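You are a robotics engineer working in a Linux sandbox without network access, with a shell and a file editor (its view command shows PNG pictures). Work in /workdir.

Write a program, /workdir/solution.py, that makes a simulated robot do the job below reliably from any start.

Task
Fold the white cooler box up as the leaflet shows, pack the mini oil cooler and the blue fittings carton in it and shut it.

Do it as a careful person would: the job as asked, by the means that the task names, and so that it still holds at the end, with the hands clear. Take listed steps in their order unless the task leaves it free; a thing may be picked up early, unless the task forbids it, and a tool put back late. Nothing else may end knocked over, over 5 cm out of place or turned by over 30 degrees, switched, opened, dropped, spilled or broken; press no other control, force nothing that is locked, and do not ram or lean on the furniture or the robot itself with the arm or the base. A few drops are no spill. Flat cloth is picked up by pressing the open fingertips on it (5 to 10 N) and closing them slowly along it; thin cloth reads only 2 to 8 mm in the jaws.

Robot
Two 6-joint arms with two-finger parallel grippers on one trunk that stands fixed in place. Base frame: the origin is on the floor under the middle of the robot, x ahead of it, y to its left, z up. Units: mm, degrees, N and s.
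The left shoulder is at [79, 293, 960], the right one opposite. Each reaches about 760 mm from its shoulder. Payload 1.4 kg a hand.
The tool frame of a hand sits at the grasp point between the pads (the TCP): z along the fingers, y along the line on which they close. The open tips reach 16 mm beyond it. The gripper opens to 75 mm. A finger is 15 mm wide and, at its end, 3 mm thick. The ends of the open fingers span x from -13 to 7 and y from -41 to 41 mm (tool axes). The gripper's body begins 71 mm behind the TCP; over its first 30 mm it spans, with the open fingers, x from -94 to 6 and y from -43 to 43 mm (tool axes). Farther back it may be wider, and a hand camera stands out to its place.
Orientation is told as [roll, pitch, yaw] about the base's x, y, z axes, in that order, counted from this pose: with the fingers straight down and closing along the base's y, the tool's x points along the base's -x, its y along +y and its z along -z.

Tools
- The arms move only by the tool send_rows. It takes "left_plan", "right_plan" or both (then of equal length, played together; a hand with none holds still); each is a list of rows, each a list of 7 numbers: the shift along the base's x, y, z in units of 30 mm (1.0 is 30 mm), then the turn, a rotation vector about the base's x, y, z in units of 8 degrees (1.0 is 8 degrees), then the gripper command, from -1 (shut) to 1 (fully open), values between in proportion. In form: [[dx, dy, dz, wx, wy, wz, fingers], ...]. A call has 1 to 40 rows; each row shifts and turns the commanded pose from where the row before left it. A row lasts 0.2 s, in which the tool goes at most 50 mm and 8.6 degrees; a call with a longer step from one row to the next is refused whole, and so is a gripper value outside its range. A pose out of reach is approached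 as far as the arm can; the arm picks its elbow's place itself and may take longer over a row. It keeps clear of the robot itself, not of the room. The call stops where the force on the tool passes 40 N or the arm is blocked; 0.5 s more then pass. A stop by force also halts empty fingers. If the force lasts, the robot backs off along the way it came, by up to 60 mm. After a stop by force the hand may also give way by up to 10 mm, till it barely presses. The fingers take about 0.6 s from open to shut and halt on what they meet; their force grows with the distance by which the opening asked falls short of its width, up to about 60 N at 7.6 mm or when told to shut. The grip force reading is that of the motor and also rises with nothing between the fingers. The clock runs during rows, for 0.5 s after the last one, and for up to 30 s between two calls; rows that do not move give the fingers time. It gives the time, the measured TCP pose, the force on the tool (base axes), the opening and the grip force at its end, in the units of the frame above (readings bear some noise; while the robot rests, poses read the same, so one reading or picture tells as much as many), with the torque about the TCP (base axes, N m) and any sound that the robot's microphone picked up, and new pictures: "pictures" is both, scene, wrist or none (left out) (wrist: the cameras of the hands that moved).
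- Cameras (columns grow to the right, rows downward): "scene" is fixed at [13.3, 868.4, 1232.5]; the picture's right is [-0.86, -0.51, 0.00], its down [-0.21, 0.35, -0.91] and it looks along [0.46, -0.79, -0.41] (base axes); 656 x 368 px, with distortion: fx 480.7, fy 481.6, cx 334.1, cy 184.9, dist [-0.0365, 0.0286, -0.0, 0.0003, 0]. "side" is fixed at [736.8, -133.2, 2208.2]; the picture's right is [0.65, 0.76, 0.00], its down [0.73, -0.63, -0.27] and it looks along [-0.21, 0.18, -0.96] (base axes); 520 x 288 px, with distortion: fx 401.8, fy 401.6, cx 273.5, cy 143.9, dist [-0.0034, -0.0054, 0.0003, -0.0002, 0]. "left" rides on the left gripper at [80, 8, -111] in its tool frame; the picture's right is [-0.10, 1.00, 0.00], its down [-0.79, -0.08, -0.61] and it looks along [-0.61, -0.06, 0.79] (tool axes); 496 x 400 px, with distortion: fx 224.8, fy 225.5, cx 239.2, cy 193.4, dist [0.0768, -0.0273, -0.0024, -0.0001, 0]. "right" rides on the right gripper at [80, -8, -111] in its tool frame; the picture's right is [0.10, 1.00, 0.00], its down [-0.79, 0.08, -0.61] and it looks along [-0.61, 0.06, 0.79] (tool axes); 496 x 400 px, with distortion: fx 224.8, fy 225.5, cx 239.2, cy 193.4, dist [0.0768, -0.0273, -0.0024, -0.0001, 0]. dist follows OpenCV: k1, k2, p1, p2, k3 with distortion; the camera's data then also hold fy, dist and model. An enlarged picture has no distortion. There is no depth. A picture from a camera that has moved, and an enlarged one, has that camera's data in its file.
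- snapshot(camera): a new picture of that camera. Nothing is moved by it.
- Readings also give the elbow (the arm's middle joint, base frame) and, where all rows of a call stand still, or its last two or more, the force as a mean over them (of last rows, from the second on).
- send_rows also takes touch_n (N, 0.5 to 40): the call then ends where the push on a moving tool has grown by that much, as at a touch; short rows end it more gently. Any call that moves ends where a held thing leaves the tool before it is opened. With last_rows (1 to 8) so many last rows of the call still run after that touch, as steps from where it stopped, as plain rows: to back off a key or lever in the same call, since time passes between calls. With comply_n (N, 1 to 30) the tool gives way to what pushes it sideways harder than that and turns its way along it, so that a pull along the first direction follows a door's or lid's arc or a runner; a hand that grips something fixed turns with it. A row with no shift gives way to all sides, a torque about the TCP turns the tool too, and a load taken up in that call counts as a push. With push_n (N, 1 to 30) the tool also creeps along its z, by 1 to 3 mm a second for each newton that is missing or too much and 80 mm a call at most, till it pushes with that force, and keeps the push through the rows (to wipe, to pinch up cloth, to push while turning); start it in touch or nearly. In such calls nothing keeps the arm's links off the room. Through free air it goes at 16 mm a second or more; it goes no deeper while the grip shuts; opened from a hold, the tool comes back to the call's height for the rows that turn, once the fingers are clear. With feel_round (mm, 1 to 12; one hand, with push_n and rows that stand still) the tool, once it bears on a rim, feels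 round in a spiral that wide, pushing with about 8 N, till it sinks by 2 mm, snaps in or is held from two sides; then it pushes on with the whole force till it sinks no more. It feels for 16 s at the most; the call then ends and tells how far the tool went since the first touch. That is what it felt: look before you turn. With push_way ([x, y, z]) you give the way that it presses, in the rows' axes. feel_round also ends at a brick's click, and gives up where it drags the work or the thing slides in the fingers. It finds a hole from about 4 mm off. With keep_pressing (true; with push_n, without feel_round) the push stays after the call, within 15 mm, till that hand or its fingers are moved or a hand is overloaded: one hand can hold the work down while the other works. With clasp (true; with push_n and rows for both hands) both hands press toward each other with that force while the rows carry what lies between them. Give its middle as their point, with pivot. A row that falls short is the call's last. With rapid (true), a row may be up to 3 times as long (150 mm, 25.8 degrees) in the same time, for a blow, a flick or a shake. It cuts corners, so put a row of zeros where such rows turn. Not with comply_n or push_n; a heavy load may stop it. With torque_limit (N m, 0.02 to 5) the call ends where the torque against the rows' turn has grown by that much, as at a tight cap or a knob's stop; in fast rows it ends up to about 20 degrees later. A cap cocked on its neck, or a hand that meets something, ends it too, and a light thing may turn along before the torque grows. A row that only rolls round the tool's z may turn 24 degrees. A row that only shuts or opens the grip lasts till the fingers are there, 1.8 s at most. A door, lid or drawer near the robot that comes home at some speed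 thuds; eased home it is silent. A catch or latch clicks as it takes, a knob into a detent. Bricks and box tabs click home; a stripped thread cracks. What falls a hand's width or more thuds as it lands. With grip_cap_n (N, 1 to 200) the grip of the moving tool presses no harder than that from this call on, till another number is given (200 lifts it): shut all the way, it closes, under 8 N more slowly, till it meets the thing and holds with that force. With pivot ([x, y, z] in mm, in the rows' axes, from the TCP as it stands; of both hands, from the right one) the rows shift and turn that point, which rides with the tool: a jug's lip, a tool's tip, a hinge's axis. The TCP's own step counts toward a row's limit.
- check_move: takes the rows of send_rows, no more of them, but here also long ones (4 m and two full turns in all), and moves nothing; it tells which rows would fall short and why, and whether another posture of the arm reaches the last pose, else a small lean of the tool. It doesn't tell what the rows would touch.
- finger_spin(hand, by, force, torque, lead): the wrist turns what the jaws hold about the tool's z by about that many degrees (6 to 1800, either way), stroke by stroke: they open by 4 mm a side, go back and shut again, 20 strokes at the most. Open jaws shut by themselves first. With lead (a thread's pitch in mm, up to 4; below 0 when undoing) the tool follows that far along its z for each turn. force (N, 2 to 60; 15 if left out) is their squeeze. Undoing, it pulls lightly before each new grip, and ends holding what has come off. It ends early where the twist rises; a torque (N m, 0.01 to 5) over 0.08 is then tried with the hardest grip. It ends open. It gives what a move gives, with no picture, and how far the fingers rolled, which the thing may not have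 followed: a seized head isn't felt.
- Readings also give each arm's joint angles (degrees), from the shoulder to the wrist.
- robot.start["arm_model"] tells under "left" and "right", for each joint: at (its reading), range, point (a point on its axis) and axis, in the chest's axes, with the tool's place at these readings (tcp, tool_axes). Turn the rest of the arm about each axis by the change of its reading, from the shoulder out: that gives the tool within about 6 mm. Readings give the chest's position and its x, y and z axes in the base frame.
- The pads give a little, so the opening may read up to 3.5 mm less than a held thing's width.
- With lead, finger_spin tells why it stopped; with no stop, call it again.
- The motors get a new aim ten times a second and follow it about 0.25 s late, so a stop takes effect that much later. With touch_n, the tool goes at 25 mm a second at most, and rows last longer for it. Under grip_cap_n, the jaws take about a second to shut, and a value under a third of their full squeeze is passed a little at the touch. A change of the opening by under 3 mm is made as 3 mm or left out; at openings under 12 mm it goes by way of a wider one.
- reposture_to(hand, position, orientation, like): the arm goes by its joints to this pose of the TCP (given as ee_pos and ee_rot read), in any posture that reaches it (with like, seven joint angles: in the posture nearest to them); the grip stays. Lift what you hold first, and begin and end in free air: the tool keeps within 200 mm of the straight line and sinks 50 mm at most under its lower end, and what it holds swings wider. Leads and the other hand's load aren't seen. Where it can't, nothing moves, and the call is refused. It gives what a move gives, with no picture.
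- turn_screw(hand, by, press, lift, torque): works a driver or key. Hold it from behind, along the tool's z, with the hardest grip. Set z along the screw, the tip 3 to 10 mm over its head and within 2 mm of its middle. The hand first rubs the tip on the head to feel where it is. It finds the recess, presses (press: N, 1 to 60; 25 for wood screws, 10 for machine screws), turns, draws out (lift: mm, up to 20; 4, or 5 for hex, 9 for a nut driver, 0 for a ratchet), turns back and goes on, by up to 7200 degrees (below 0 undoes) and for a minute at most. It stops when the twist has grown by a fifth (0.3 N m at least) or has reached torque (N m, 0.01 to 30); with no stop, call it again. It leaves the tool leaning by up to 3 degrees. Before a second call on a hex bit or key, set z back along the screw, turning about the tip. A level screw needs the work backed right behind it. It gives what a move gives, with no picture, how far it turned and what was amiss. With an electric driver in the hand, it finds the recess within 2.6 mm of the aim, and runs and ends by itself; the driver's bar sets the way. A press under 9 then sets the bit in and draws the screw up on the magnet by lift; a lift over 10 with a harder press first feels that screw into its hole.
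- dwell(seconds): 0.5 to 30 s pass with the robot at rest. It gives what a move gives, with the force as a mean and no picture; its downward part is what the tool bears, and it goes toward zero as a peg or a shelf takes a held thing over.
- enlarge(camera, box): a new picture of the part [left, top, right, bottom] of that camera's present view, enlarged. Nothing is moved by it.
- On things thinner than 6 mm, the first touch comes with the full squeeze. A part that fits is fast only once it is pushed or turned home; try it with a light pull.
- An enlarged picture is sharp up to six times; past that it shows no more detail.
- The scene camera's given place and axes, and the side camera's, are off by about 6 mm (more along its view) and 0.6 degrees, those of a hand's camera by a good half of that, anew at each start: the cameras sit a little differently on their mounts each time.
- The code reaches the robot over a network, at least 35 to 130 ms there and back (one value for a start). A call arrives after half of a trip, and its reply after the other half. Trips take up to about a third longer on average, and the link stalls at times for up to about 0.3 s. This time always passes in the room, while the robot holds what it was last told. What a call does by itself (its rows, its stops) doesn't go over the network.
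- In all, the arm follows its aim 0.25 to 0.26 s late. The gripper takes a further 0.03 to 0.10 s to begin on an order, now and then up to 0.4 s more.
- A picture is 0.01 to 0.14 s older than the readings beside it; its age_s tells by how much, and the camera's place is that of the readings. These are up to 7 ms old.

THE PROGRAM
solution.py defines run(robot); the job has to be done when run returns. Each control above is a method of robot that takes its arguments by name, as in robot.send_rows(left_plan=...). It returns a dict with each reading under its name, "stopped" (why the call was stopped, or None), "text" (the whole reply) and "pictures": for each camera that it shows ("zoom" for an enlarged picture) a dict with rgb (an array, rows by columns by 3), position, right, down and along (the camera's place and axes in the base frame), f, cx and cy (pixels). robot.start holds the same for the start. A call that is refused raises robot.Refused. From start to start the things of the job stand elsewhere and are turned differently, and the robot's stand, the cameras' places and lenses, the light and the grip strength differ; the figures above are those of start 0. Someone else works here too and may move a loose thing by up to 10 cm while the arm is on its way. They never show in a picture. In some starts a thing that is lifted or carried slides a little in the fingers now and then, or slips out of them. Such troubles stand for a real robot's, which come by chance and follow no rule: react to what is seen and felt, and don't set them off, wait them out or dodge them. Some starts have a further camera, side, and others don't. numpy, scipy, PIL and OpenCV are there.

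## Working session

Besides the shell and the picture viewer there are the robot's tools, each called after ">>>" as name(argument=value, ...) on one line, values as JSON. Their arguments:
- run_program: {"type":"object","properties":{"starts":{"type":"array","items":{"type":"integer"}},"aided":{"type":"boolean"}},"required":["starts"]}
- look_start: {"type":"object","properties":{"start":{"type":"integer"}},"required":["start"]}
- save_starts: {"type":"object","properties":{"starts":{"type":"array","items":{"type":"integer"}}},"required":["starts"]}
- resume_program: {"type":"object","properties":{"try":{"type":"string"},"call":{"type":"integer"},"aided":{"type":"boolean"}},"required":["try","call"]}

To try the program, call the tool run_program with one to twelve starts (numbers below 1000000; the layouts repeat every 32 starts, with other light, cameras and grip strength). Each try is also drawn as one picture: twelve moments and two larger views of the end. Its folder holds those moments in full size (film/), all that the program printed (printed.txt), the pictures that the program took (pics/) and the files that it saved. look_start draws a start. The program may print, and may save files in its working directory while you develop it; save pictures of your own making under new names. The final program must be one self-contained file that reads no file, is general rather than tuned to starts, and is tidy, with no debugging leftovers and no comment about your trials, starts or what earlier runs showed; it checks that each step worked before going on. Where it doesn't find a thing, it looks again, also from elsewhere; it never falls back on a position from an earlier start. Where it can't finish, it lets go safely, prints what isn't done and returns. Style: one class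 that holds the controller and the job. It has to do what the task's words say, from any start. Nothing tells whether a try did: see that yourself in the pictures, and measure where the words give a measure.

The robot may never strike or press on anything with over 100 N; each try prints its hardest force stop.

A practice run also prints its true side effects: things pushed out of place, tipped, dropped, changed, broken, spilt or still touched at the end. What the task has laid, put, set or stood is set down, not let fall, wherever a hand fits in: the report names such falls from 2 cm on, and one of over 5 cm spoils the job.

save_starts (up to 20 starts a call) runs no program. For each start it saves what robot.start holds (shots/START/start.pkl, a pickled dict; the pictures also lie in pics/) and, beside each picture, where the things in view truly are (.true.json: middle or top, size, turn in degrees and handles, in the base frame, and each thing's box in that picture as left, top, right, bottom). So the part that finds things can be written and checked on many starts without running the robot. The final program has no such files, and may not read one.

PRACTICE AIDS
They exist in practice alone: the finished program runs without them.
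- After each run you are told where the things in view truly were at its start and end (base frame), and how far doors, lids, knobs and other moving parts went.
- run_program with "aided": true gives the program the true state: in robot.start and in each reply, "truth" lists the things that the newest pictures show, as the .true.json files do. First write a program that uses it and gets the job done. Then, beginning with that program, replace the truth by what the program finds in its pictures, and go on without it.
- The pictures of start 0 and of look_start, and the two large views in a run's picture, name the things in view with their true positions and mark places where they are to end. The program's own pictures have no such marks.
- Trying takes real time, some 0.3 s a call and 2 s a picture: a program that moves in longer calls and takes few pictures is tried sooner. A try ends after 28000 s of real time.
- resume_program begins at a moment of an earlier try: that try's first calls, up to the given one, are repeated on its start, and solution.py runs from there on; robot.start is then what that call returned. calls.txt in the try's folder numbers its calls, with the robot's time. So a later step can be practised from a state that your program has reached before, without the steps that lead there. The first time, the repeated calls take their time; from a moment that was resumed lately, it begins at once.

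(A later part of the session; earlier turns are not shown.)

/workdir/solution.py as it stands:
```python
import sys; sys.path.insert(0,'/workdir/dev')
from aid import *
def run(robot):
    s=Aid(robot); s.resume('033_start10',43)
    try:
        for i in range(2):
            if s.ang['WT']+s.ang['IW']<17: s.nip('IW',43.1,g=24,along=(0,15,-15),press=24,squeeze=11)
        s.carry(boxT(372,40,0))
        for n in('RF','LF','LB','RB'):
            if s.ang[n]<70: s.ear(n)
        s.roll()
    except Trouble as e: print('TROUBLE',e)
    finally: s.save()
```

```bash
cd /workdir; cat dev/job.py
```

```text
import itertools
from functools import partial,lru_cache
from geo import *
H=('left','right'); OTHER={'left':'right','right':'left'}; UP=np.array([0,0,1.]); Z3=np.zeros(3); TIP=np.array([0,0,16.])
KJ=np.array([80,80,80,10,10,10.]); FR=np.array([.25,.85,.55,.55,.5,.4]); TABLE=740.
HINGE={'RS':(None,(91.5,0),(1,0)),'LS':(None,(-91.5,0),(-1,0)),
 'RF':('RS',(115,-68.2),(0,-1)),'RB':('RS',(115,68.2),(0,1)),'LF':('LS',(-115,-68.2),(0,-1)),'LB':('LS',(-115,68.2),(0,1)),
 'FW':(None,(0,-71.6),(0,-1)),'WT':('FW',(0,-116.7),(0,-1)),'IW':('WT',(0,-123.5),(0,-1)),
 'BW':(None,(0,71.5),(0,1)),'LID':('BW',(0,116.5),(0,1)),'RW':('LID',(87.1,195),(1,0)),'LW':('LID',(-87.1,195),(-1,0)),'TK':('LID',(0,249.7),(0,1))}
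def mirror(P): return [(-x,y) for x,y in P[::-1]]
def both(P): return P+mirror(P)
SHAPE={None:both([(91.5,-71.6),(91.5,71.5)]),'RS':[(91.5,-68.6),(136.5,-68.6),(136.5,68.6),(91.5,68.6)],
 'RF':[(95,-127),(124.4,-127),(134.4,-107),(134.4,-68.2),(95,-68.2)],'RB':[(95,68.2),(134.4,68.2),(134.4,101),(124.3,120.4),(95,120.4)],
 'FW':both([(92.9,-116.7),(92.9,-71.6)]),'WT':both([(88.4,-123.5),(88.4,-116.7)]),'IW':both([(85.4,-166.6),(88.3,-123.5)]),
 'BW':both([(92.9,71.5),(92.9,116.5)]),'LID':both([(87.2,116.5),(87.2,249.7)]),'TK':both([(81.5,249.7),(70,286)]),
 'RW':[(87.1,123.3),(94.4,124.7),(100.2,128.3),(109,137.3),(116.3,148.7),(123.8,163.5),(123.8,228.2),(87.1,243)]}
for k in('S','F','B','W'): SHAPE['L'+k]=mirror(SHAPE['R'+k])
def panel(n,ang):
    if n is None: return np.eye(4)
    par,p,u=HINGE[n]; return panel(par,ang)@about((*p,0),cross((*u,0),UP)*ang.get(n,0))
def rim(P,step):
    P=np.array(P,float); return np.vstack([np.linspace(a,b,int(np.linalg.norm(b-a)/step)+1,endpoint=False) for a,b in zip(P,np.roll(P,-1,0))])
RIM={n:np.pad(rim(P,12),((0,0),(0,1))) for n,P in SHAPE.items()}
def cloud(ang,names=SHAPE): return np.vstack([ap(panel(n,ang),RIM[n]) for n in names])
def cs(a): return np.cos(np.radians(a)),np.sin(np.radians(a))
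def lerp(A,B,s): return TF(rv(logR(B[:3,:3]@A[:3,:3].T)*s)@A[:3,:3],A[:3,3]*(1-s)+B[:3,3]*s)
def frame(z,x):
    z=unit(z); x=unit(x-z*(z@x)); return np.array([x,cross(z,x),z]).T
def pose(p,R,off=TIP): return TF(R,np.asarray(p,float)-R@off)
def dist(A,B): return np.sqrt(np.maximum((A*A).sum(1)[:,None]+(B*B).sum(1)-2*A@B.T,0))
def corner(R,d):
    C=np.array([(x,y,15.5) for x in(5.5,-4) for y in(2.5,-2.5)]); k=C@R.T@d; wt=np.exp((k-k.max())/.7); return wt@C/wt.sum()
def leaning(h,p,lean,roll=0,swing=0):
    """tool axes at p, the fingers leaning away from the shoulder"""
    d=rv(UP*swing)@unit((p-BASE[h])*(1,1,0)); c,sn=cs(lean)
    return frame(d*sn-UP*c,-d)@rv([0,0,roll])
def leading(R,n,depth):
    """the tip, set forward to the plane in which the shut fingers, so deep behind an edge, meet a face that they push along n"""
    C=np.array([(x,y*(3+.16*d),16-d) for d in(0,depth) for x in(6.5,-5-d) for y in(1,-1)]); m=R.T@n
    return TIP+m*((C-TIP)@m).max()
FINGER=np.array([(0,2,5,9),(-10,5,-18,16),(-22,10,-45,23)]); PALM=np.array([(x,y,z,27) for x,u,z in((-15,22,-85),(-70,22,-85),(-44,40,-105)) for y in(u,-u)]+[(-44,0,-135,38),(82,0,-113,24),(35,0,-118,14)])
LINKS=np.array([(339,0,324,43),(339,0,380,40),(300,0,385,40),(265,0,324,50),(210,0,324,46),(150,0,324,41),(90,0,320,41.)]); LINK_OF=[4,3,3,3,2,2,2]
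def spheres(h,q,w):
    T,L=fk(h,q,True); F=FINGER+(0,w/2,0,0); S=np.vstack([F,F*(1,-1,1,1),PALM,LINKS]); n=len(LINKS); L=L[LINK_OF]
    S[:-n,:3]=ap(T,S[:-n,:3]); S[-n:,:3]=np.einsum('jab,jb->ja',L[:,:3,:3],LINKS[:,:3])+L[:,:3,3]
    return S
def gap(A,B): return (dist(A[:,:3],B[:,:3])-A[:,None,3]-B[:,3]).min()
def off_platform(S): return (np.hypot(np.maximum(S[:,0]-160,0),np.maximum(S[:,2]-845,0))-S[:,3]).min()
@lru_cache
def skin(w):
    E=np.vstack([np.linspace(a,b,7) for a,b in(((6.5,3,16),(6.5,21,-50)),((-5,3,16),(-75,10,-55)),((0,3,16),(-35,18,-55)))])+(0,w/2,0)
    E=np.vstack([E,[(x,y,z) for x in(6,-27,-60,-94) for y,z in((15,-71),(45,-71),(67,-95))],[(104,8,-115),(82,20,-95),(-44,50,-160),(6,0,-160),(-94,0,-160)]])
    return np.vstack([E,E*(1,-1,1)])
def loaded(h,q,off,F,M=Z3): return q+np.degrees(jac(h,q,off).T@np.r_[F,M]/KJ)
def bearable(h,k,press):
    """the downward force, up to press, that the soft joints give within their travel"""
    q=ik(h,k.T)
    if q is None: return 0
    give=np.linalg.norm(fk(h,loaded(h,q,k.off,-20*UP))[:3,3]-k.T[:3,3])/20
    return min(press,112/give,13000/np.linalg.norm((k.T[:3,3]-BASE[h])[:2]))
def slack(q): return min((q-LO).min(),(HI-q).min(),q[2]-18)
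def above(h,T,dz):
    p=ap(T,TIP)+UP*dz; ax=unit(cross(p-BASE[h],UP))
    for a in range(0,60,3):
        A=pose(p,rv(ax*a)@T[:3,:3]); q=ik(h,A)
        if q is not None and q[2]>34 and q[3]>-84: return A
    return TF(None,UP*dz)@T
PARK={h:pose((370,sg*320,900),R0) for h,sg in(('left',1),('right',-1))}
class Trouble(Exception): pass
class Key:
    """A wanted tool pose, with the force that its point `off` is to exert, the opening and the least number of rows."""
    def __init__(s,T,F=Z3,w=0,off=TIP,rows=1,M=Z3,shut=False): s.T,s.F,s.w,s.off,s.rows,s.M,s.shut=T,np.array(F,float),w,np.array(off,float),rows,np.array(M,float),shut
    M=Z3; shut=False
    def but(s,**kw): return Key(**{**s.__dict__,'rows':1,**kw})
def between(a,b,t): return Key(lerp(a.T,b.T,t),a.F+(b.F-a.F)*t,a.w+(b.w-a.w)*t,a.off+(b.off-a.off)*t,1,a.M+(b.M-a.M)*t,b.shut)
def touch_down(k): return [k.but(T=TF(None,UP*14)@k.T,F=Z3,M=Z3),k.but(F=-1.5*UP,M=Z3,rows=4),k.but(rows=3)]
def room(h,keys):
    """spheres that the arm takes up at these keys, or None if one is out of reach"""
    S=[]
    Q=[ik(h,k.T) for k in keys]
    if any(q is None or slack(q)<4 or q[2]<30 for q in Q): return None
    for k,q in zip(keys,Q):
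        S.append(spheres(h,q,k.w))
        if k.F.any():
            q=loaded(h,q,k.off,k.F)
            if slack(q)<1.5: return None
            S.append(spheres(h,q,k.w))
    S=np.vstack(S); return S if off_platform(S)>3 else None
class Job:
    def __init__(s,robot):
        s.robot=robot; s.last=dict(robot.start)
        s.cmd={h:toolT(s.last,h) for h in H}; s.bias={h:np.zeros(6) for h in H}; s.sgn={h:np.zeros(6) for h in H}
        s.key={h:Key(s.true(h),w=s.last[h+'_width']) for h in H}; s.holder=None
    def call(s,name,**kw):
        r=getattr(s.robot,name)(**kw); s.last.update(r); return r
    def P(s,p): return ap(s.B,p)
    def V(s,v): return s.B[:3,:3]@np.asarray(v,float)
    def tip(s,h): return ap(inv(s.B)@s.true(h),s.key[h].off)
    # ---- motion
    def command(s,h,k):
        q=ik(h,s.raw(h,k.T)); q0=ik(h,s.raw(h,s.key[h].T))
        if q is None: raise Trouble('a pose is out of reach')
        if q0 is not None: s.sgn[h]=np.clip(s.sgn[h]+(q-q0)/.15,-1,1)
        s.key[h]=k
        return fk(h,np.clip(loaded(h,q,k.off,k.F,k.M)+FR*s.sgn[h]*max(0,1-np.linalg.norm(k.F)/14)+s.bias[h],LO+.4,HI-.4))
    def play(s,plans,**kw):
        """plans: hand -> one key per row"""
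        n=max(map(len,plans.values())); rows={h:[] for h in plans}
        for i in range(n):
            C={h:s.command(h,K[min(i,len(K)-1)]) for h,K in plans.items()}
            D={h:np.r_[(C[h][:3,3]-s.cmd[h][:3,3])/30,logR(C[h][:3,:3]@s.cmd[h][:3,:3].T)/8] for h in C}
            m=max(1,int(np.ceil(max(max(np.linalg.norm(d[:3])/1.64,np.linalg.norm(d[3:])/1.06) for d in D.values()))))
            for h in C: rows[h]+=[[*map(float,D[h]/m),-1. if s.key[h].shut else float(np.clip(s.key[h].w/37.5-1,-1,1))]]*m; s.cmd[h]=C[h]
        for i in range(0,len(rows[h]),40):
            r=s.call('send_rows',**{h+'_plan':R[i:i+40] for h,R in rows.items()},**kw)
            short=[k+str(v) for k,v in r.items() if 'out of reach' in k]
            if r['stopped'] or short: raise Trouble(r['stopped'] or short[0])
    def rows(s,h,keys,step=30.):
        a=s.key[h]; out=[]
        for b in keys:
            n=max(b.rows,int(np.ceil(max(np.linalg.norm(b.T[:3,3]-a.T[:3,3])/step,np.linalg.norm(logR(b.T[:3,:3]@a.T[:3,:3].T))/7))))
            out+=[between(a,b,(i+1)/n) for i in range(n)]; a=b
        return out
    def move(s,h,*keys,**kw):
        """the other hand, if it holds the box down, bears half of the sideways load"""
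        plans={h:s.rows(h,keys)}
        if s.holder==OTHER[h]:
            k=s.key[s.holder]; plans[s.holder]=[k.but(F=np.r_[-.45*a.F[:2],k.F[2]]) for a in plans[h]]
        s.play(plans,**kw)
    def exerted(s,h):
        k=s.key[h]; J=jac(h,joints(s.last,h),k.off)[:3]
        return k.F+np.linalg.solve(J/KJ@J.T*1000,ap(k.T,k.off)-ap(s.true(h),k.off))
    def settle(s,h,tol=1.5,tries=2):
        for i in range(tries):
            k=s.key[h]
            if np.linalg.norm(ap(k.T,k.off)-ap(s.true(h),k.off))<tol: break
            s.bias[h]=s.bias[h]+.8*(ik(h,s.raw(h,k.T))-joints(s.last,h)); s.play({h:[k]})
    def rise(s,*hands,z=75):
        plans={}
        for h in hands:
            k=s.key[h]; dz=TABLE+z-ap(k.T,TIP)[2]
            keys=([k.but(F=Z3,M=Z3,rows=2)] if k.F.any() else [])+([k.but(T=above(h,k.T,dz),F=Z3,M=Z3)] if dz>3 else [])
            if keys: plans[h]=s.rows(h,keys)
            if s.holder==h: s.holder=None
        if plans: s.play(plans)
    def sweep(s,start,goal):
        Q={h:(ik(h,start[h].T),ik(h,goal.get(h,start[h]).T)) for h in H}; n=1
        while True:
            J={h:np.linspace(a,b,n+1) for h,(a,b) in Q.items()}; P={h:[fk(h,q) for q in J[h]] for h in goal}
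            if all(np.linalg.norm(a[:3,3]-b[:3,3])<46 and np.linalg.norm(logR(a[:3,:3]@b[:3,:3].T))<8 for p in P.values() for a,b in zip(p,p[1:])): break
            n+=1+n//8
        plans={}
        for h in goal:
            z=np.array([ap(T,TIP)[2] for T in P[h]]); lift=np.maximum(0,np.linspace(z[0],z[-1],n+1)-z)
            plans[h]=[goal[h].but(T=TF(None,UP*d)@T) for T,d in zip(P[h][1:],lift[1:])]
        S=[[spheres(h,J[h][i],max(start[h].w,goal.get(h,start[h]).w)) for h in H] for i in range(1,n+1)]
        return plans,min(min(gap(a,b),off_platform(a)+10,off_platform(b)+10) for a,b in S)
    def goto(s,goal):
        """through free air, by way of the parking places where the hands would meet"""
        park={h:goal[h].but(T=PARK[h]) for h in goal}; best=None
        routes=[[goal]]+[[{h:park[h]},{OTHER[h]:goal[OTHER[h]]},{h:goal[h]}] for h in goal if len(goal)>1]+[[park,goal]]
        for route in routes:
            at=dict(s.key); legs=[]; clear=999
            for leg in route:
                plans,c=s.sweep(at,leg); legs.append(plans); clear=min(clear,c); at.update(leg)
            if best is None or clear>best[0]+3: best=(clear,legs)
            if clear>6: break
        for h in goal: s.bias[h]=s.bias[h]*0
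        for plans in best[1]: s.play(plans)
    # ---- choosing postures
    def holds(s,h,spots,press,obstacles):
        out=[]; E=skin(0)
        for i,p in enumerate(spots):
            p=s.P(np.r_[p,1.5]); d=p-BASE[h]; az=np.degrees(np.arctan2(d[1],d[0]))
            for lean,daz,roll in itertools.product((8,20,32,44,54),(0,-30,30,-60,60),(0,-45,45,-90,90)):
                d=np.r_[cs(az+daz),0]; R=frame(d*cs(lean)[1]-UP*cs(lean)[0],-d)@rv([0,0,roll]); off=corner(R,-UP)
                k=Key(pose(p,R,off),Z3,0,off); W=ap(k.T,E)
                if (W[:,2]-TABLE+.3*(E[:,2]-16)).min()<-4 or(len(obstacles) and dist(W,obstacles).min()<14): continue
                f=bearable(h,k,press); k.F=-f*UP; S=room(h,[k])
                if S is not None: out.append((i*1.5+lean*.1+abs(daz)*.05+abs(roll)*.02+(press-f)*1.2,k,S))
        return sorted(out,key=lambda c:c[0])
    def team(s,options,spots,press,sweeps=()):
        """options: (cost, hand, function giving keys). Puts the holder down and the worker over its first key."""
        C=np.vstack([cloud(s.ang),*sweeps]); obstacles=s.P(C[C[:,2]>8]); holds={}; best=None; seen=0
        for cost,h,make in sorted(options,key=lambda c:c[0]):
            if best and cost>best[0]-2: break
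            keys=make(); S=room(h,keys)
            if S is None: continue
            o=OTHER[h]
            if o not in holds:
                holds[o]=s.holds(o,spots,press,obstacles); k=s.key[o]
                if s.holder==o and min(np.linalg.norm(s.tip(o)[:2]-p) for p in spots)<20 and(not len(obstacles) or dist(ap(k.T,skin(0)),obstacles).min()>12):
                    holds[o].insert(0,(-4,k,room(o,[k])))
            for c2,k,S2 in holds[o]:
                if best and cost+c2>best[0]: break
                g=gap(S,S2); c=cost+c2+max(0,50-g)*.5
                if g>0 and(best is None or c<best[0]): best=(c,h,keys,k,g,make)
        if best is None: raise Trouble('no posture for both hands')
        c,h,keys,k,g,make=best; o=OTHER[h]; s.note('team %s cost %.0f gap %.0f'%(h,c,g),'holder',ap(inv(s.B)@k.T,k.off),s.B[:3,:3].T@k.T[:3,2]*10,k.F[2].round())
        hover=keys[0].but(T=above(h,keys[0].T,max(0,TABLE+70-ap(keys[0].T,TIP)[2])))
        if k is s.key[o]:
            s.rise(h); s.goto({h:hover}); s.play({o:[k.but(F=-bearable(o,k,press)*UP)]})
        else:
            s.rise(*H); s.goto({h:hover,o:k.but(T=above(o,k.T,70),F=Z3)})
            s.play({o:s.rows(o,touch_down(k))}); s.holder=o
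        return h,make
    def slide(s,goal,press=14):
        B0=s.B; mid=TF(None,(0,55,0)); Bs=[lerp(B0@mid,goal@mid,t)@inv(mid) for t in np.linspace(0,1,5)]; best=None
        spots=[(sg*x,y) for sg in(1,-1) for x,y in((115,0),(115,-95),(115,92),(105,195),(50,-145),(45,267),(55,94))]
        def keys(h,p):
            P=[ap(B,(*p,1.5)) for B in Bs]; out=[]
            if min(q[0] for q in P)<s.edge+15: return
            for lean in(12,24,36,48):
                out=[]
                for i,q in enumerate(P):
                    d=unit((q-BASE[h])*(1,1,0)); R=frame(d*cs(lean)[1]-UP*cs(lean)[0],-d)@rv([0,0,45 if h=='right' else -45]); off=corner(R,-UP)
                    v=P[min(i+1,4)]-P[max(i-1,0)]; out.append(Key(pose(q,R,off),press*(.5*v/(np.linalg.norm(v)+3)-UP),0,off,3))
                S=room(h,out)
                if S is not None: return lean,out,S.reshape(5,-1,4)
        K={h:{p:k for p in spots if(k:=keys(h,p))} for h in H}
        for(a,A),(b,B) in itertools.product(K['left'].items(),K['right'].items()):
            d=np.linalg.norm(np.subtract(a,b)); g=min(gap(x,y) for x,y in zip(A[2],B[2])); c=A[0]+B[0]-min(d,300)*.3+max(0,30-g)
            if d>180 and g>0 and(best is None or c<best[0]): best=(c,{'left':A[1],'right':B[1]},a,b)
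        if best is None: raise Trouble('no way to slide the blank')
        K=best[1]; s.note('slide',best[0],best[2:]); s.rise(*H); s.goto({h:K[h][0].but(T=above(h,K[h][0].T,60),F=Z3) for h in H})
        s.play({h:s.rows(h,touch_down(K[h][0].but(F=-press*UP))) for h in H})
        n=int(max(np.linalg.norm(K[h][4].T[:3,3]-K[h][0].T[:3,3]) for h in H)/45)+1
        s.play({h:s.rows(h,[K[h][0].but(rows=2)]+[k.but(rows=n) for k in K[h][1:]],99) for h in H})
        for i in range(3):
            0 and s.note([(K[h][4].T[:3,3]-s.true(h)[:3,3]).round() for h in H],[s.exerted(h).round() for h in H])
            if max(np.linalg.norm(ap(K[h][4].T,TIP)-ap(s.true(h),TIP)) for h in H)<6: break
            s.play({h:s.rows(h,[K[h][4].but(F=np.r_[np.clip(s.exerted(h)[:2],-.7*press,.7*press),-press],rows=4)]) for h in H})
        s.play({h:s.rows(h,[s.key[h].but(T=s.true(h),F=-press*UP,rows=2)],99) for h in H})
        s.B=goal; s.rise(*H); s.look(*H); s.show('slid')

    def hinge(s,name,a=0):
        """a point on the hinge, the way out along its panel and the way along the hinge"""
        par,p,u=HINGE[name]; u=s.V((*u,0.)); e=cross(u,UP)
        return s.P((*p,0))+e*a,u,e
    def obstacles(s,skip=()):
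        C=cloud(s.ang,[n for n in SHAPE if n not in skip]); return s.P(C[C[:,2]>8])
    def clear(s,keys,obstacles,least=9):
        for k in keys:
            E=skin(k.w); W=ap(k.T,E)
            if (W[:,2]-TABLE+.12*(E[:,2]-16)).min()<-3.5 or(len(obstacles) and dist(W,obstacles).min()<least): return False
        return True
    def solo(s,options,skip=()):
        """options: (cost, hand, function giving keys); the cheapest one that has room"""
        best=None; obstacles=s.obstacles(skip)
        for cost,h,make in sorted(options,key=lambda c:c[0]):
            if best and cost>=best[0]: break
            keys=make()
            if s.clear(keys,obstacles) and room(h,keys) is not None:
                cost+=max(0,20-min(slack(ik(h,k.T)) for k in keys))*.5
                if best is None or cost<best[0]: best=(cost,h,make)
        return best
    def approach(s,h,k):
        s.rise(*H); o=OTHER[h]
        s.goto({h:k.but(T=above(h,k.T,max(0,TABLE+75-ap(k.T,TIP)[2])),F=Z3,M=Z3),o:Key(PARK[o],w=s.key[o].w)})
    def nips(s,name,L,g,along,press):
        def make(a,b,sg,top):
            p,u,e=s.hinge(name,a)
            def key(phi,w,press=0,side=0,outer=0,up=0,**kw):
                c,sn=cs(phi); R=frame(u*sn-UP*c+e*np.tan(np.radians(b)),sg*e)
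                off=np.array([corner(R,-UP)[0],-np.sign(R[:,1]@u)*(w/2+1.5+np.clip(phi/5,-1.5,1.5)),16])
                return Key(pose(p-u*g+UP*(up+1.5),R,off),-press*UP-side*u,w,off,M=-e*outer*w/1000,**kw)
            w=L+g+7; f=press*.22
            return [key(-3,w,up=12),key(-3,w,1.5,rows=4),key(-3,w,press,0,6,rows=3),key(-3,w-9,press,f,4,shut=True,rows=6),
                    key(top/2,w-9,press,f,-4,shut=True),key(top,w-9,press,f,-4,shut=True),key(top,w+5,press,rows=2),key(top-15,w+8,rows=2),key(0,w+8,up=35)]
        return [(abs(a)*.05+abs(b)*.4+(50-top)*.4,h,partial(make,a,b,sg,top)) for h in H for a in along for b in(0,7,-7) for sg in(1,-1) for top in(50,42,34)]
    def turns(s,name,L,start,over,rest,along,depth=20):
        def make(a,b,sg,skew):
            p,u,e=s.hinge(name,a)
            def key(th,w,r=L-depth,out=0,press=0,lift=0,**kw):
                c,sn=cs(th); d=u*c+UP*sn; n=UP*c-u*sn; R=frame(-d+e*np.tan(np.radians(b)),sg*e); off=corner(R,-d)*(1,0,1)
                return Key(pose(p+d*r+n*out+UP*lift,R,off),-press*UP,w,off,**kw)
            th=max(start+skew,40); c,sn=cs(th-start); w=22; grip=dict(shut=True,press=3)
            ready=dict(r=L*c-depth,out=w/2-L*sn-4.5)
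            return [key(th,w,ready['r']+depth+6,ready['out']),key(th,w,**ready,rows=4),key(th,3,rows=5,shut=True),
                    *[key(t,3,**grip) for t in np.linspace(th,over,4)[1:]],key(rest,3,**grip),key(rest,20,rows=2),key(rest,20,L+12)]
        return [(abs(a)*.05+abs(b)*.1+skew*.2,h,partial(make,a,b,sg,skew)) for h in H for a in along for b in(0,12,-12,25,-25,35,-35) for sg in(1,-1) for skew in(15,28)]
    def nip(s,name,L,g=6,along=(0,),press=22,squeeze=13):
        best=s.solo(s.nips(name,L,g,along,press),[name])
        if best is None: raise Trouble('no posture to lift '+name)
        _,h,make=best; s.note('nip',name,h,make.args); K=make(); s.approach(h,K[0]); s.move(h,K[0]); s.settle(h)
        s.move(h,*K[1:3]); s.move(h,*K[3:6],grip_cap_n=squeeze); s.show('top',h); s.move(h,*K[6:],grip_cap_n=200); s.look(h); s.show('nipped',h)
    def turn(s,name,L,over,rest,along=(0,),dwell=8):
        best=s.solo(s.turns(name,L,s.ang[name],over,rest,along),[name]+[n for n in HINGE if HINGE[n][0]==name])
        if best is None: raise Trouble('no posture to turn '+name)
        _,h,make=best; s.note('turn',name,h,make.args); K=make(); s.approach(h,K[0]); s.move(h,K[0]); s.settle(h)
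        s.move(h,K[1]); s.show('ready',h); s.move(h,K[2],grip_cap_n=40); s.show('pinched',h); s.move(h,*K[3:6]); s.show('over',h); s.call('dwell',seconds=dwell)
        s.move(h,*K[6:],grip_cap_n=200); s.look(h); s.show('turned',h)
    def ears(s,name,full=152):
        side,(x,y),(_,out)=HINGE[name]; way=np.sign(x); start,up=s.ang[name],s.ang[side]
        def make(b,sg,gain,over):
            def key(th,w,at=None,upright=87,depth=15,**kw):
                T=lambda th:s.B@panel(name,{side:upright,name:th}); R=T(th)[:3,:3]@frame((-way,np.tan(np.radians(b))*out,0),(0,sg*out,0))
                return Key(pose(ap(T(th if at is None else at),(way*(134.4-depth),y+out*(31+4*(sg>0)),0)),R),Z3,w,**kw)
            first=start+gain; rest=.57*over-6.5; back=max(rest,first)
            return [key(first,30,start,up,-14),key(first,30,start,up,rows=3),key(first,3,rows=5,shut=True),*[key(t,3,shut=True) for t in np.linspace(first,over,6)[1:]],
                    *[key(t,3,upright=up,shut=True) for t in np.linspace(over,back,3)[1:]],key(back,20,rest,up,rows=2),key(back,20,rest,up,-16)]
        return [((full-over)*.1+25*(over<full)+abs(b)*.2+gain*.15,h,partial(make,b,sg,gain,over)) for h in H for b in(0,12,-12,24,-24) for sg in(1,-1) for gain in(0,28)
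                for over in(full,120,95,70) if over>start*1.75+40 or over==full]
    def ear(s,name):
        spots=[(0,0),(50,0),(-50,0),(0,185),(0,-94),(50,185),(-50,185),(0,94),(0,265)]
        h,make=s.team(s.ears(name),spots,12,[cloud({**s.ang,name:b},[name]) for b in(45,90,150)])
        K=make(); s.move(h,K[0]); s.settle(h); s.move(h,K[1]); s.move(h,*K[2:8],grip_cap_n=30)
        s.move(h,*K[8:],grip_cap_n=200); s.look(h); s.show('turned',h)
    def rolls(s):
        def make(a,b,sg):
            _,u,e=s.hinge('FW')
            def key(p,n,lam,w,F,**kw):
                c,sn=cs(lam); R=frame(-u*sn-UP*c+e*np.tan(np.radians(b)),sg*e); y=-np.sign(R[:,1]@u)
                return Key(pose(p,R,off:=(corner(R,-UP)[0],y*(w/2+1.5+np.clip(4*y*R[:,1]@n,-1.5,1.5)),16)),F,w,off,**kw)
            def face(th,top,inner,r):
                T=s.B@panel('IW',{'FW':th,'WT':top,'IW':inner}); return ap(T,(a,-123.5-r,-1.5)),T[:3,2]
            def push(th,top,inner,r,w,f,rows=2):
                p,n=face(th,top,inner,r); return key(p,n,38,w,n*f,rows=rows)
            low=lambda y,z,**kw:key(s.P((a,y,z)),-u,38,0,Z3,**kw)
            def astride(inner):
                p,n=face(90,88,inner,25); d=p-s.P((a,-73.1,20))
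                return key(p,n,np.degrees(np.arctan2(d[2],-d@u)),np.linalg.norm(d)-2,-4*u-8*UP,rows=2)
            return [low(-176,6),low(-159,6,rows=4),push(8,28,7,33,0,2),push(28,38,10,30,0,2.5),push(58,40,10,27,0,2.5),
                    push(88,38,10,25,30,2.5),push(91,55,15,25,50,7,3),push(91,78,15,25,50,8,3),
                    *[astride(x) for x in(22,40,58,75,92)]]
        return [(abs(a)*.05+abs(b)*.15,h,partial(make,a,b,sg)) for h in H for a in(0,20,-20) for b in(0,12,-12,25,-25) for sg in(1,-1)]
    def roll(s):
        spots=[(0,30),(40,30),(-40,30),(0,10)]
        h,make=s.team(s.rolls(),spots,22,[cloud({**s.ang,'FW':90,'WT':b},['FW','IW']) for b in(0,45,90)])
        K=make(); s.note(make.args); s.move(h,K[0]); s.settle(h)
        for k in K[1:]:
            s.move(h,k)
            if k is K[4] or k is K[5]: s.settle(h,3,1)
            s.show('%s'%ap(inv(s.B)@k.T,k.off)[1:].round(),h)
        s.move(h,K[-1].but(shut=True,rows=5),grip_cap_n=30); s.show('shut',h); s.call('snapshot',camera='scene')
    def carries(s,goal):
        mid=TF(None,(0,55,0)); Bs=[lerp(s.B@mid,goal@mid,t)@inv(mid) for t in np.linspace(0,1,5)]
        def make(side,a,b,sg):
            way=HINGE[side][2][0]; T=panel(side,s.ang); R=T[:3,:3]@frame((-way,np.tan(np.radians(b)),0),(0,sg,0))
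            key=lambda B,w,depth=18,**kw:Key(B@pose(ap(T,(way*(136.5-depth),a,0)),R),w=w,**kw)
            return [key(Bs[0],26,-14),key(Bs[0],26,rows=3),key(Bs[0],3,rows=5,shut=True),*[key(B,3,F=-1.5*UP,shut=True,rows=2) for B in Bs[1:]],key(goal,22,rows=2),key(goal,22,-14)]
        return [(abs(b)*.1+abs(a-20)*.05,h,partial(make,side,a,b,sg)) for h in H for side in('RS','LS') for a in(20,-25) for b in(0,15,-15,30,-30) for sg in(1,-1)]
    def carry(s,goal):
        best=s.solo(s.carries(goal),list(HINGE))
        if best is None: raise Trouble('no posture to move the box')
        _,h,make=best; s.note('carry',h,make.args); K=make(); s.approach(h,K[0]); s.move(h,K[0]); s.settle(h)
        s.move(h,K[1]); s.move(h,*K[2:7],grip_cap_n=30); s.settle(h,3,1); s.move(h,*K[7:],grip_cap_n=200); s.B=goal; s.look(h); s.show('carried',h)
```

```bash
cd /workdir; cat dev/geo.py; cat dev/aid.py
```

```text
import numpy as np, cv2
from scipy.spatial.transform import Rotation as Rot
from scipy.optimize import least_squares
R0=np.diag([-1.,1.,-1.])
def rpy2R(rpy): return Rot.from_euler('xyz',rpy,degrees=True).as_matrix()@R0
def R2rpy(R): return Rot.from_matrix(R@R0.T).as_euler('xyz',degrees=True)
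def rv(v): return cv2.Rodrigues(np.radians(np.asarray(v,float)))[0]
def logR(R): return np.degrees(Rot.from_matrix(R).as_rotvec())
def TF(R=None,p=(0,0,0)):
    T=np.eye(4); T[:3,3]=p
    if R is not None: T[:3,:3]=R
    return T
def inv(T): return TF(T[:3,:3].T,-T[:3,:3].T@T[:3,3])
def ap(T,P): return np.asarray(P,float)@T[:3,:3].T+T[:3,3]
def about(p,w):
    R=rv(w); p=np.asarray(p,float); return TF(R,p-R@p)
def twist(x): return TF(rv(x[3:6]),x[:3])
def untwist(T): return np.r_[T[:3,3],logR(T[:3,:3])]
def unit(v): v=np.asarray(v,float); return v/np.sqrt(v@v)
def camT(c): return TF(np.c_[c['right'],c['down'],c['along']],c['position'])
def project(c,Pc):
    z=np.maximum(Pc[...,2],1.); x=Pc[...,0]/z; y=Pc[...,1]/z
    if 'dist' in c:
        k1,k2,p1,p2,k3=c['dist']; r2=np.minimum(x*x+y*y,2.6); s=1+r2*(k1+r2*(k2+r2*k3))
        x,y=x*s+2*p1*x*y+p2*(r2+2*x*x),y*s+p1*(r2+2*y*y)+2*p2*x*y
    return np.stack([c['cx']+c['f']*x,c['cy']+c.get('fy',c['f'])*y],-1)
# ---- arm
AX=np.array([[0,0,1],[0,1,0],[0,1,0],[0,1,0],[0,0,-1],[1,0,0]],float)
PT=np.array([[0,0,0],[20,0,0],[20,0,264],[265,0,324],[339,0,324],[339,0,324]],float)
QZ=np.array([0,0,90,0,90,0.])
LO=np.array([-148,-88,2,-88,2,-118.]);HI=np.array([173,118,175,88,178,118.])
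TOOL0=TF(np.array([[0,0,1],[0,1,0],[-1,0,0.]]),(505.3,0,280))
SG={'left':np.array([-1,1,1,1,-1,-1.]),'right':np.ones(6)}
BASE={'left':np.array([60,300,960.]),'right':np.array([60,-300,960.])}
def cross(a,b): return np.array([a[1]*b[2]-a[2]*b[1],a[2]*b[0]-a[0]*b[2],a[0]*b[1]-a[1]*b[0]])
SCREW=np.array([np.block([[np.cross(np.eye(3),a),np.cross(p,a)[:,None]],[np.zeros(4)]]) for a,p in zip(AX,PT)]); SCREW2=SCREW@SCREW
def fk(h,q,links=False):
    a=np.radians((q-QZ)*SG[h])[:,None,None]; L=np.eye(4)+np.sin(a)*SCREW+(1-np.cos(a))*SCREW2; L[0,:3,3]+=BASE[h]
    for j in range(1,6): L[j]=L[j-1]@L[j]
    return (L[5]@TOOL0,L) if links else L[5]@TOOL0
def ik(h,T):
    R=T[:3,:3]; W=T[:3,3]-166.3*R[:,2]-44*R[:,0]-BASE[h]
    a=np.arctan2(W[1],W[0]); r=np.hypot(W[0],W[1])-20
    M=rv([0,0,-np.degrees(a)])@R@TOOL0[:3,:3].T
    z=M[:,0]; b=np.arcsin(np.clip(-z[1],-1,1)); pit=np.arctan2(-z[2],z[0])
    if pit<-np.pi/2: pit+=2*np.pi
    N=(rv([0,np.degrees(pit),0])@rv([0,0,-np.degrees(b)])).T@M
    roll=np.arctan2(N[2,1],N[1,1])
    x=r-74*np.cos(pit); y=W[2]+74*np.sin(pit); d=np.hypot(x,y); l1,l2=264,np.hypot(245,60)
    c=(d*d-l1*l1-l2*l2)/(2*l1*l2)
    if abs(c)>1: return None
    e=np.arccos(c); j2=np.arctan2(x,y)-np.arctan2(l2*np.sin(e),l1+l2*np.cos(e)); j3=e-np.arctan2(245,60)
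    return np.degrees([a,j2,j3,pit-j2-j3,b,roll])*SG[h]+QZ
def margin(h,T):
    q=ik(h,T)
    return -99 if q is None else min((q-LO).min(),(HI-q).min(),q[2]-20)
def joints(r,h): return np.delete(r[h+'_joint angles'],2)
def toolT(r,h): return TF(rpy2R(r[h+'_ee_rot']),r[h+'_ee_pos'])
# ---- blank outline (right half)
HALF=[(0,-166.6),(33,-166.6),(35.3,-169.6),(65.5,-169.6),(68,-166.6),(85.4,-166.6),(88.3,-123.6),(88.5,-116.8),(92.9,-116.8),None,
      (95,-127),(124.4,-127),(134.4,-107),(134.4,-68.6),(136.5,-68.6),(136.5,68.6),(134.4,68.6),(134.4,101),(124.3,120.4),(95,120.4),None,
      (87.4,123.3),(94.4,124.7),(100.2,128.3),(109,137.3),(116.3,148.7),(123.8,163.5),(123.8,228.2),(87.4,243),(87.4,250),(81.5,250),(70,286),(0,286),None,
      (31.7,-68),(31.7,-62.7),(69,-62.7),(69,-68),(31.7,-68),None,(95,68.6),(95,120.4)][:-3]
def outline(step=4.):
    P=[];N=[]
    for sg in(1,-1):
        for a,b in zip(HALF,HALF[1:]):
            if a is None or b is None: continue
            a=np.array(a,float);b=np.array(b,float);L=np.linalg.norm(b-a)
            if L<5.5: continue
            n=max(1,int((L-3)/step)); t=(b-a)/L
            for s in (np.arange(n)+.5)/n*(L-3)+1.5:
                P.append([(a+t*s)[0]*sg,(a+t*s)[1],1.5]);N.append([t[1]*sg,-t[0],0])
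    return np.array(P),np.array(N)
OP,ON=outline()
def find_edges(img,uv,n,reach):
    s=np.arange(-reach-2,reach+2.01,.5)
    X=uv[:,None,:]+n[:,None,:]*s[None,:,None]
    v=cv2.remap(img,X[...,0].astype('f4'),X[...,1].astype('f4'),cv2.INTER_LINEAR,borderMode=cv2.BORDER_REPLICATE)
    g=(v[:,:-4]-v[:,4:])
    sc=g*np.exp(-.5*(s[2:-2]/(1.5*reach))**2)
    k=np.clip(sc.argmax(1),1,g.shape[1]-2); i=np.arange(len(k))
    a,b,c=g[i,k-1],g[i,k],g[i,k+1]
    off=s[2:-2][k]+.5*np.clip(.5*(a-c)/np.minimum(a-2*b+c,-1e-6),-1,1)
    return off,b,v[i,k],v[i,k+4]
def fit_flat(c,Tcb,reaches=(25,14,8,4,2.5,2.5),mask=None):
    """pose of blank in the camera frame"""
    img=cv2.GaussianBlur(c['rgb'][...,2].astype('f4'),(0,0),.7); h,w=img.shape
    white=np.percentile(img,85)
    for reach in reaches:
        Pc=ap(Tcb,OP); uv=project(c,Pc); tg=np.cross([0,0,1.],ON)
        t=project(c,ap(Tcb,OP+tg*.5))-uv; t/=np.linalg.norm(t,axis=1)[:,None]+1e-9
        n=np.c_[t[:,1],-t[:,0]]; n*=np.sign(((project(c,ap(Tcb,OP+ON*.5))-uv)*n).sum(1))[:,None]
        ok=(Pc[:,2]>30)&(uv[:,0]>3)&(uv[:,0]<w-4)&(uv[:,1]>3)&(uv[:,1]<h-4)&(np.hypot(Pc[:,0],Pc[:,1])<1.6*Pc[:,2])
        off,g,vi,vo=find_edges(img,uv,n,reach)
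        tgt=uv+n*off[:,None]
        if mask is not None:
            q=np.clip(tgt.round().astype(int),0,[w-1,h-1]); ok&=~mask[q[:,1],q[:,0]]
        vis=ok.sum()
        ok&=(g>.13*white)&(vi>.55*white)
        if ok.sum()<15: return Tcb,0,9,None
        cen=OP[ok].mean(0); C=TF(None,cen)
        f=lambda x: ((project(c,ap(Tcb@C@twist(x)@inv(C),OP[ok]))-tgt[ok])*n[ok]).sum(1)
        r=least_squares(f,np.zeros(6),loss='cauchy',f_scale=max(.3,reach/6),max_nfev=15)
        Tcb=Tcb@C@twist(r.x)@inv(C)
    good=abs(r.fun)<.7
    return Tcb,int(good.sum()),float(np.median(abs(r.fun))),(OP[ok][good],tgt[ok][good],n[ok][good])
def finger_mask(c,width,Tct,grow=3):
    h,w=c['rgb'].shape[:2]; m=np.zeros((h,w),'u1')
    for sg in(1,-1):
        for part in ([(x,y,z) for x,y,z in [(6.5,0,16),(-5,0,16),(6.5,3,16),(-5,3,16),(6.5,0,-10),(6.5,7,-10),(-30,0,-10),(-30,5,-10)]],
                     [(6.5,0,-10),(6.5,7,-10),(-30,0,-10),(-30,5,-10),(6.5,0,-62),(6.5,23,-62),(6.5,23,-48),(-94,0,-62),(-94,10,-62)]):
            P=np.array(part,float);P[:,1]=sg*(P[:,1]+width/2)
            cv2.fillConvexPoly(m,cv2.convexHull(project(c,ap(Tct,P)).round().astype('i4')),1)
    P=np.array([(x,y,z) for x in(6,-94) for y in(-45,45) for z in(-60,-100)],float)
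    cv2.fillConvexPoly(m,cv2.convexHull(project(c,ap(Tct,P)).round().astype('i4')),1)
    return cv2.dilate(m,np.ones((2*grow+1,)*2,'u1'))>0
def boxT(x,y,yaw,z=741.5): return TF(rv([0,0,yaw]),(x,y,z))
def truth_box(tr):
    T={t['name'].replace('white cooler box','').strip():t for t in tr}
    return T
def rays(c,uv):
    uv=np.asarray(uv,float); x=(uv[...,0]-c['cx'])/c['f']; y=(uv[...,1]-c['cy'])/c.get('fy',c['f'])
    if 'dist' in c:
        K=np.array([[c['f'],0,c['cx']],[0,c.get('fy',c['f']),c['cy']],[0,0,1]])
        xy=cv2.undistortPoints(uv.reshape(-1,1,2),K,np.array(c['dist'],float)).reshape(uv.shape); x,y=xy[...,0],xy[...,1]
    return np.stack([x,y,np.ones_like(x)],-1)
def tip_ray(z,Tct,sg):
    """camera ray to the apex of a finger in an enlarged picture"""
    g=cv2.GaussianBlur(z['rgb'][...,0].astype('f4'),(0,0),1.)
    a=project(z,ap(Tct,[6.5,0,16])); b=project(z,ap(Tct,[6.5,0,6])); d=unit(a-b)
    dark=np.percentile(g,4); bright=np.percentile(g,70)
    m=(g<dark+.42*(bright-dark)).astype('u1')
    m=cv2.morphologyEx(m,cv2.MORPH_OPEN,np.ones((9,9),'u1'))
    n,lab,st,_=cv2.connectedComponentsWithStats(m)
    k=1+np.argmax([(lab[-5]==i).sum() for i in range(1,n)])
    yy,xx=np.nonzero(lab==k); P=np.c_[xx,yy]; t=P@d; top=np.sort(t)[-4]
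    side=np.array([-d[1],d[0]]); band=P[(t>top-9)&(t<top-3)]@side
    uv=d*top+side*band.mean()
    return rays(z,uv),uv,np.ptp(band)
def jac(h,q,point=(0,0,0)):
    T,L=fk(h,q,True); axes=np.einsum('jab,jb->aj',L[:,:3,:3],AX)*SG[h]
    return np.vstack([cross(axes,ap(T,point)[:,None]-np.einsum('jab,jb->aj',L[:,:3,:3],PT)-L[:,:3,3].T)/1000,axes])
def grav(h,q):
    T,L=fk(h,q,True); tau=np.zeros(6)
    for i,p,m in [(1,[20,0,130],1.4),(2,[140,0,324],1.0),(3,[320,0,340],.45),(4,[370,0,324],.4),(5,[410,0,324],.6)]:
        P=ap(L[i],p)
        for j in range(i+1):
            a=L[j][:3,:3]@AX[j]*SG[h][j]; d=P-ap(L[j],PT[j]); tau[j]+=-9.81*m*(d[1]*a[0]-d[0]*a[1])/1000
    return tau
"""dev subclass: truth instead of perception, offline arm model, logging"""
import pickle,copy
from job import *
import ctl
np.set_printoptions(precision=1,suppress=True,linewidth=200)
class Aid(Job):
    def __init__(s,robot,tag='10'):
        M=pickle.load(open('/workdir/dev/model.pkl','rb')); s.model={h:M[tag,h] for h in H}; s.tang={}; s.log=[('start',{},robot.start,{})]
        super().__init__(robot); s.see(robot.start); s.look(); s.edge=245
    def see(s,r):
        o=type('o',(),{})(); o.ang=s.tang; ctl.Ctl.see(o,r)
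        if hasattr(o,'Bt'): s.Bt,s.tb=o.Bt,o.tb
        if 'truth' in r: s.T=o.T
    def look(s,*h): s.B=s.Bt; s.ang={n:s.tang.get(n,0) for n in HINGE}
    def true(s,h,T=None):
        X=s.model[h]; q=joints(s.last,h) if T is None else ik(h,T)
        return T if q is None else twist(X[3])@fk(h,q+X[0]+X[1]*grav(h,q))
    def raw(s,h,T):
        X=s.model[h]; q=ik(h,inv(twist(X[3]))@T)
        return T if q is None else fk(h,q-X[0]-X[1]*grav(h,q))
    def call(s,name,**kw):
        r=super().call(name,**kw); s.see(r)
        for k,v in r.items():
            if 'sound' in k or 'heard' in k: print('   SOUND',k,v)
        s.log.append((name,kw,r,copy.deepcopy({k:getattr(s,k) for k in('cmd','bias','sgn','key','holder','B','tang')}))); return r
    def resume(s,run,n):
        s.log=pickle.load(open('/workdir/runs/%s/log.pkl'%run,'rb'))[:n+1]; t=s.tang; s.__dict__.update(copy.deepcopy(s.log[n][3])); s.tang.update(t); s.look()
    def save(s): pickle.dump(s.log,open('log.pkl','wb'))
    def note(s,*a): print('  ',*a)
    def show(s,tag,*hs):
        o='%d t%.0f %s'%(len(s.log)-1,s.last['time'],tag)
        for h in hs: o+=' %s%s F%s w%.0f'%(h[0],s.tip(h),(-s.B[:3,:3].T@np.array(s.last[h+'_wrist_force'])).round(),s.last[h+'_width'])
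        o+=' '+' '.join('%s%.0f'%(k,v) for k,v in s.tang.items() if abs(v)>1.5)+' B%d,%d,%d,%d,%d'%(*s.tb[0],s.tb[1],s.tb[2])
        print(' '.join(o.replace('.0,',',').replace('. ',' ').replace('.]',']').split()))
```

```bash
cd /workdir; cat runs/040_start10/printed.txt | head -40; python dev/lg.py 040_start10 60 69 lr; cat runs/040_start10/calls.txt | tail -12; sed -n 1,60p dev/ctl.py | grep -n "def see" ; grep -n "def see" -A22 dev/ctl.py; cat dev/lg.py; cat dev/dry.py
```

```text
   nip IW left (15, 0, 1, 50)
50 t111 top l[-10.2 -96.2 -8.7] F[ 2 7 -20] w48 LS81 RS80 WT45 IW13 B424,85,742,-41,0
51 t113 nipped l[ -11.6 -105.9 37.9] F[-0 0 1] w75 LS81 RS80 WT20 IW2 B424,85,742,-42,0
   carry left ('LS', 20, 15, 1)
60 t127 carried l[-105.9 17.6 58.7] F[-2 3 0] w22 LS79 RS80 WT20 IW2 B376,40,741,0,0
   team right cost 9 gap 72 holder [  0.  185.    1.5] [ 1.4 -0.3 -9.9] -12.0
TROUBLE stopped in row 27 (right hand): the held thing left the tool; the commanded pose is now the measured one
60 send_ l[-106 18 59] want[-105 20 58] F[-2 3 0] FF[0 0 0] w22 r[ -9 -363 158] want[ -6 -360 158] F[-1 -0 0] FF[0 0 0] w20 LS79 RS80 WT20 IW2 [376.0, 40.0, 741.0] 0.0
61 send_ l[-107 20 72] want[-105 20 74] F[0 1 1] FF[0 0 0] w22 r[ -9 -363 158] want[ -6 -360 158] F[-1 -0 -0] FF[0 0 0] w20 LS79 RS80 WT20 IW2 [376.0, 40.0, 741.0] 0.0
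62 send_ l[ -2 184 72] want[ -0 185 72] F[ 0 -0 -0] FF[0 0 0] w0 r[ 100 -102 68] want[ 102 -103 68] F[-2 -1 0] FF[0 0 0] w30 LS79 RS80 WT20 IW2 [376.0, 40.0, 741.0] 0.0
63 send_ l[ -3 186 1] want[ -0 185 1] F[ -0 0 -11] FF[ 0 0 -12] w0 r[ 99 -103 66] want[ 102 -103 68] F[ 0 -0 -1] FF[0 0 0] w30 LS79 RS80 WT20 IW2 [376.0, 40.0, 742.0] 0.0
64 send_ l[ -3 186 1] want[ -0 185 1] F[ 1 -1 -12] FF[ 0 0 -12] w0 r[ 98 -102 55] want[ 102 -103 56] F[2 1 0] FF[0 0 0] w30 LS79 RS80 WT20 IW2 [376.0, 40.0, 742.0] 0.0
65 send_ l[ -3 186 1] want[ -0 185 1] F[ 0 -1 -12] FF[ 0 0 -12] w0 r[ 103 -101 60] want[ 102 -103 56] F[-1 -1 -0] FF[0 0 0] w30 LS79 RS80 WT20 IW2 [376.0, 40.0, 742.0] 0.0
66 send_ l[ -3 186 1] want[ -0 185 1] F[ 1 0 -11] FF[ 0 0 -12] w0 r[ 102 -102 56] want[ 102 -103 56] F[-3 -2 -0] FF[0 0 0] w30 LS79 RS80 WT20 IW2 [376.0, 40.0, 742.0] 0.0
67 send_ l[ -3 186 1] want[ -0 185 1] F[ -1 -0 -12] FF[ 0 0 -12] w0 r[ 97 -102 29] want[ 97 -103 27] F[-2 -1 0] FF[0 0 0] w30 LS79 RS80 WT20 IW2 [376.0, 40.0, 742.0] 0.0
68 send_ l[-38 142 2] want[-51 114 1] F[-0 0 -2] FF[ 0 0 -12] w0 r[120 -57 31] want[131 -35 29] F[ 0 0 -1] FF[0 0 0] w0 LS74 RS42 WT21 IW2 [360.0, 101.0, 741.0] -32.0
57 120.9 s send_rows
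58 124.9 s send_rows
59 125.7 s send_rows
60 127.2 s send_rows
61 129.3 s send_rows
62 133.2 s send_rows
63 135.6 s send_rows
64 136.3 s send_rows
65 137.1 s send_rows
66 138.0 s send_rows
67 139.2 s send_rows
68 145.9 s send_rows
20:    def see(s,r):
20:    def see(s,r):
21-        if 'truth' not in r: return
22-        T=truth_box(r['truth']); s.T=T
23-        for n,k in SHORT.items():
24-            if n in T: s.ang[k]=T[n]['now']
25-        if '' in T:
26-            b=T['']; c=np.array(b['centre'][:2]); a=b['yaw']; s.tb=(b['centre'],b['yaw'],b.get('tilt'))
27-            s.Bt=boxT(c[0],c[1],a)
28-            PV={'left side':(-91.5,0),'right side':(91.5,0),'front wall':(0,-71.6),'back wall':(0,71.5)}
29-            A=[(0,0)]+[PV[n] for n in PV if n in T]; Bp=[c]+[T[n]['pivot'][:2] for n in PV if n in T]
30-            if len(A)>2:
31-                A=np.array(A,float);Bp=np.array(Bp,float); z=((Bp-Bp.mean(0))@[1,1j]*np.conj((A-A.mean(0))@[1,1j])).sum(); z/=abs(z)
32-                o=Bp.mean(0)@[1,1j]-z*(A.mean(0)@[1,1j]); s.Bt=boxT(o.real,o.imag,np.degrees(np.angle(z)))
33-    def call(s,name,**kw):
34-        r=getattr(s.r,name)(**kw)
35-        if 'left_ee_pos' in r: s.last.update(r)
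36-        s.see(r)
37-        s.log.append((name,kw,r,{h:s.cmd[h].copy() for h in H},copy.deepcopy({k:getattr(s,k) for k in('want','F','g','sgn','off','B','bias','ang')})))
38-        return r
39-    def resume(s,run,n):
40-        L=pickle.load(open('/workdir/runs/%s/log.pkl'%run,'rb'))[:n+1]; e=L[n]; s.log=L; s.cmd=e[3]
41-        if len(e)>4:
42-            a=s.ang; s.__dict__.update(e[4]); s.ang.update(a)
import sys,pickle; sys.path.insert(0,'/workdir/dev')
from aid import *
run,a,b=sys.argv[1],int(sys.argv[2]),int(sys.argv[3]); hs=[{'l':'left','r':'right'}[c] for c in (sys.argv[4] if len(sys.argv)>4 else 'lr')]
L=pickle.load(open(f'/workdir/runs/{run}/log.pkl','rb'))
class R: start=L[0][2]
d=Aid(R)
for i,e in enumerate(L[:b+1]):
    r=e[2]; d.see(r); d.last.update(r)
    if i<max(a,1): continue
    st=e[3]; B=d.Bt; o='%d %s'%(i,e[0][:5])
    for h in hs:
        k=st['key'][h]
        o+=' %s%s want%s F%s FF%s w%.0f'%(h[0],ap(inv(B)@d.true(h),k.off).round(),ap(inv(B)@k.T,k.off).round(),(-B[:3,:3].T@np.array(d.last[h+'_wrist_force'])).round(),(B[:3,:3].T@k.F).round(),d.last[h+'_width'])
    print(' '.join(o.replace('. ',' ').replace('.]',']').split()),' '.join('%s%.0f'%(k,v) for k,v in d.tang.items() if abs(v)>1.5),d.tb[0],d.tb[1])
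"""kinematic dry run: python3 dev/dry.py START [RUN CALL]"""
import sys,pickle,json,glob,runpy,os,copy,time
sys.path.insert(0,'/workdir/dev')
from geo import *
import aid
class Dry:
    class Refused(Exception): pass
    def __init__(s,n):
        s.start=pickle.load(open(f'/workdir/shots/{n}/start.pkl','rb')); T={}
        for f in glob.glob(f'/workdir/shots/{n}/pics/*.true.json'):
            for t in json.load(open(f))['things']: T[t['name']]=t
        s.start['truth']=list(T.values())
        if len(sys.argv)>2:
            for e in pickle.load(open(f'/workdir/runs/{sys.argv[2]}/log.pkl','rb'))[:int(sys.argv[3])+1]: s.start.update(e[2])
        s.T={h:toolT(s.start,h) for h in('left','right')}; s.w={'left':75.,'right':75.}; s.n=0; s.t=0
        if len(sys.argv)>2: s.T=copy.deepcopy(e[3]['cmd'])
    def reply(s):
        r={k:v for k,v in s.start.items() if k not in('arm_model','pictures')}; s.n+=1; r['time']=s.t; r['stopped']=None
        for h,T in s.T.items():
            r[h+'_ee_pos']=T[:3,3].tolist(); r[h+'_ee_rot']=R2rpy(T[:3,:3]).tolist(); r[h+'_width']=s.w[h]
            q=ik(h,T); r[h+'_joint angles']=np.insert(q if q is not None else np.zeros(6),2,0).tolist()
        return r
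    def send_rows(s,**k):
        for h in [h for h in s.T if h+'_plan' in k]:
            assert 1<=len(k[h+'_plan'])<=40; worst=99; n=len(k[h+'_plan'])
            for r in k[h+'_plan']:
                r=np.array(r); assert np.linalg.norm(r[:3])*30<=50 and np.linalg.norm(r[3:6])*8<=8.6,r
                s.T[h]=TF(rv(r[3:6]*8)@s.T[h][:3,:3],s.T[h][:3,3]+30*r[:3]); s.w[h]=(r[6]+1)*37.5; m=margin(h,s.T[h])
                if m<worst: worst=m; q=ik(h,s.T[h])
            if worst<.5: print('### call',s.n+1,h,'margin',round(worst,1),q,s.T[h][:3,3])
        s.t+=n*.2+.6; return s.reply()
    def dwell(s,seconds): s.t+=seconds; return s.reply()
    def snapshot(s,camera): return s.reply()
FAKE=eval(os.environ.get('ANG','{}'))
def look(s,*h):
    if not hasattr(s,'B'): s.B=s.Bt
    s.ang={n:s.tang.get(n,0) for n in aid.HINGE}; s.ang.update(FAKE)
aid.Aid.look=look; aid.Aid.show=lambda *a:None; aid.Aid.settle=lambda *a,**k:None
os.makedirs('/tmp/dry',exist_ok=True); os.chdir('/tmp/dry'); t=time.time()
rb=Dry(int(sys.argv[1])); runpy.run_path('/workdir/solution.py')['run'](rb); print('dry ok',rb.n,'calls, sim %.0f s, cpu %.0f s'%(rb.t,time.time()-t))
```

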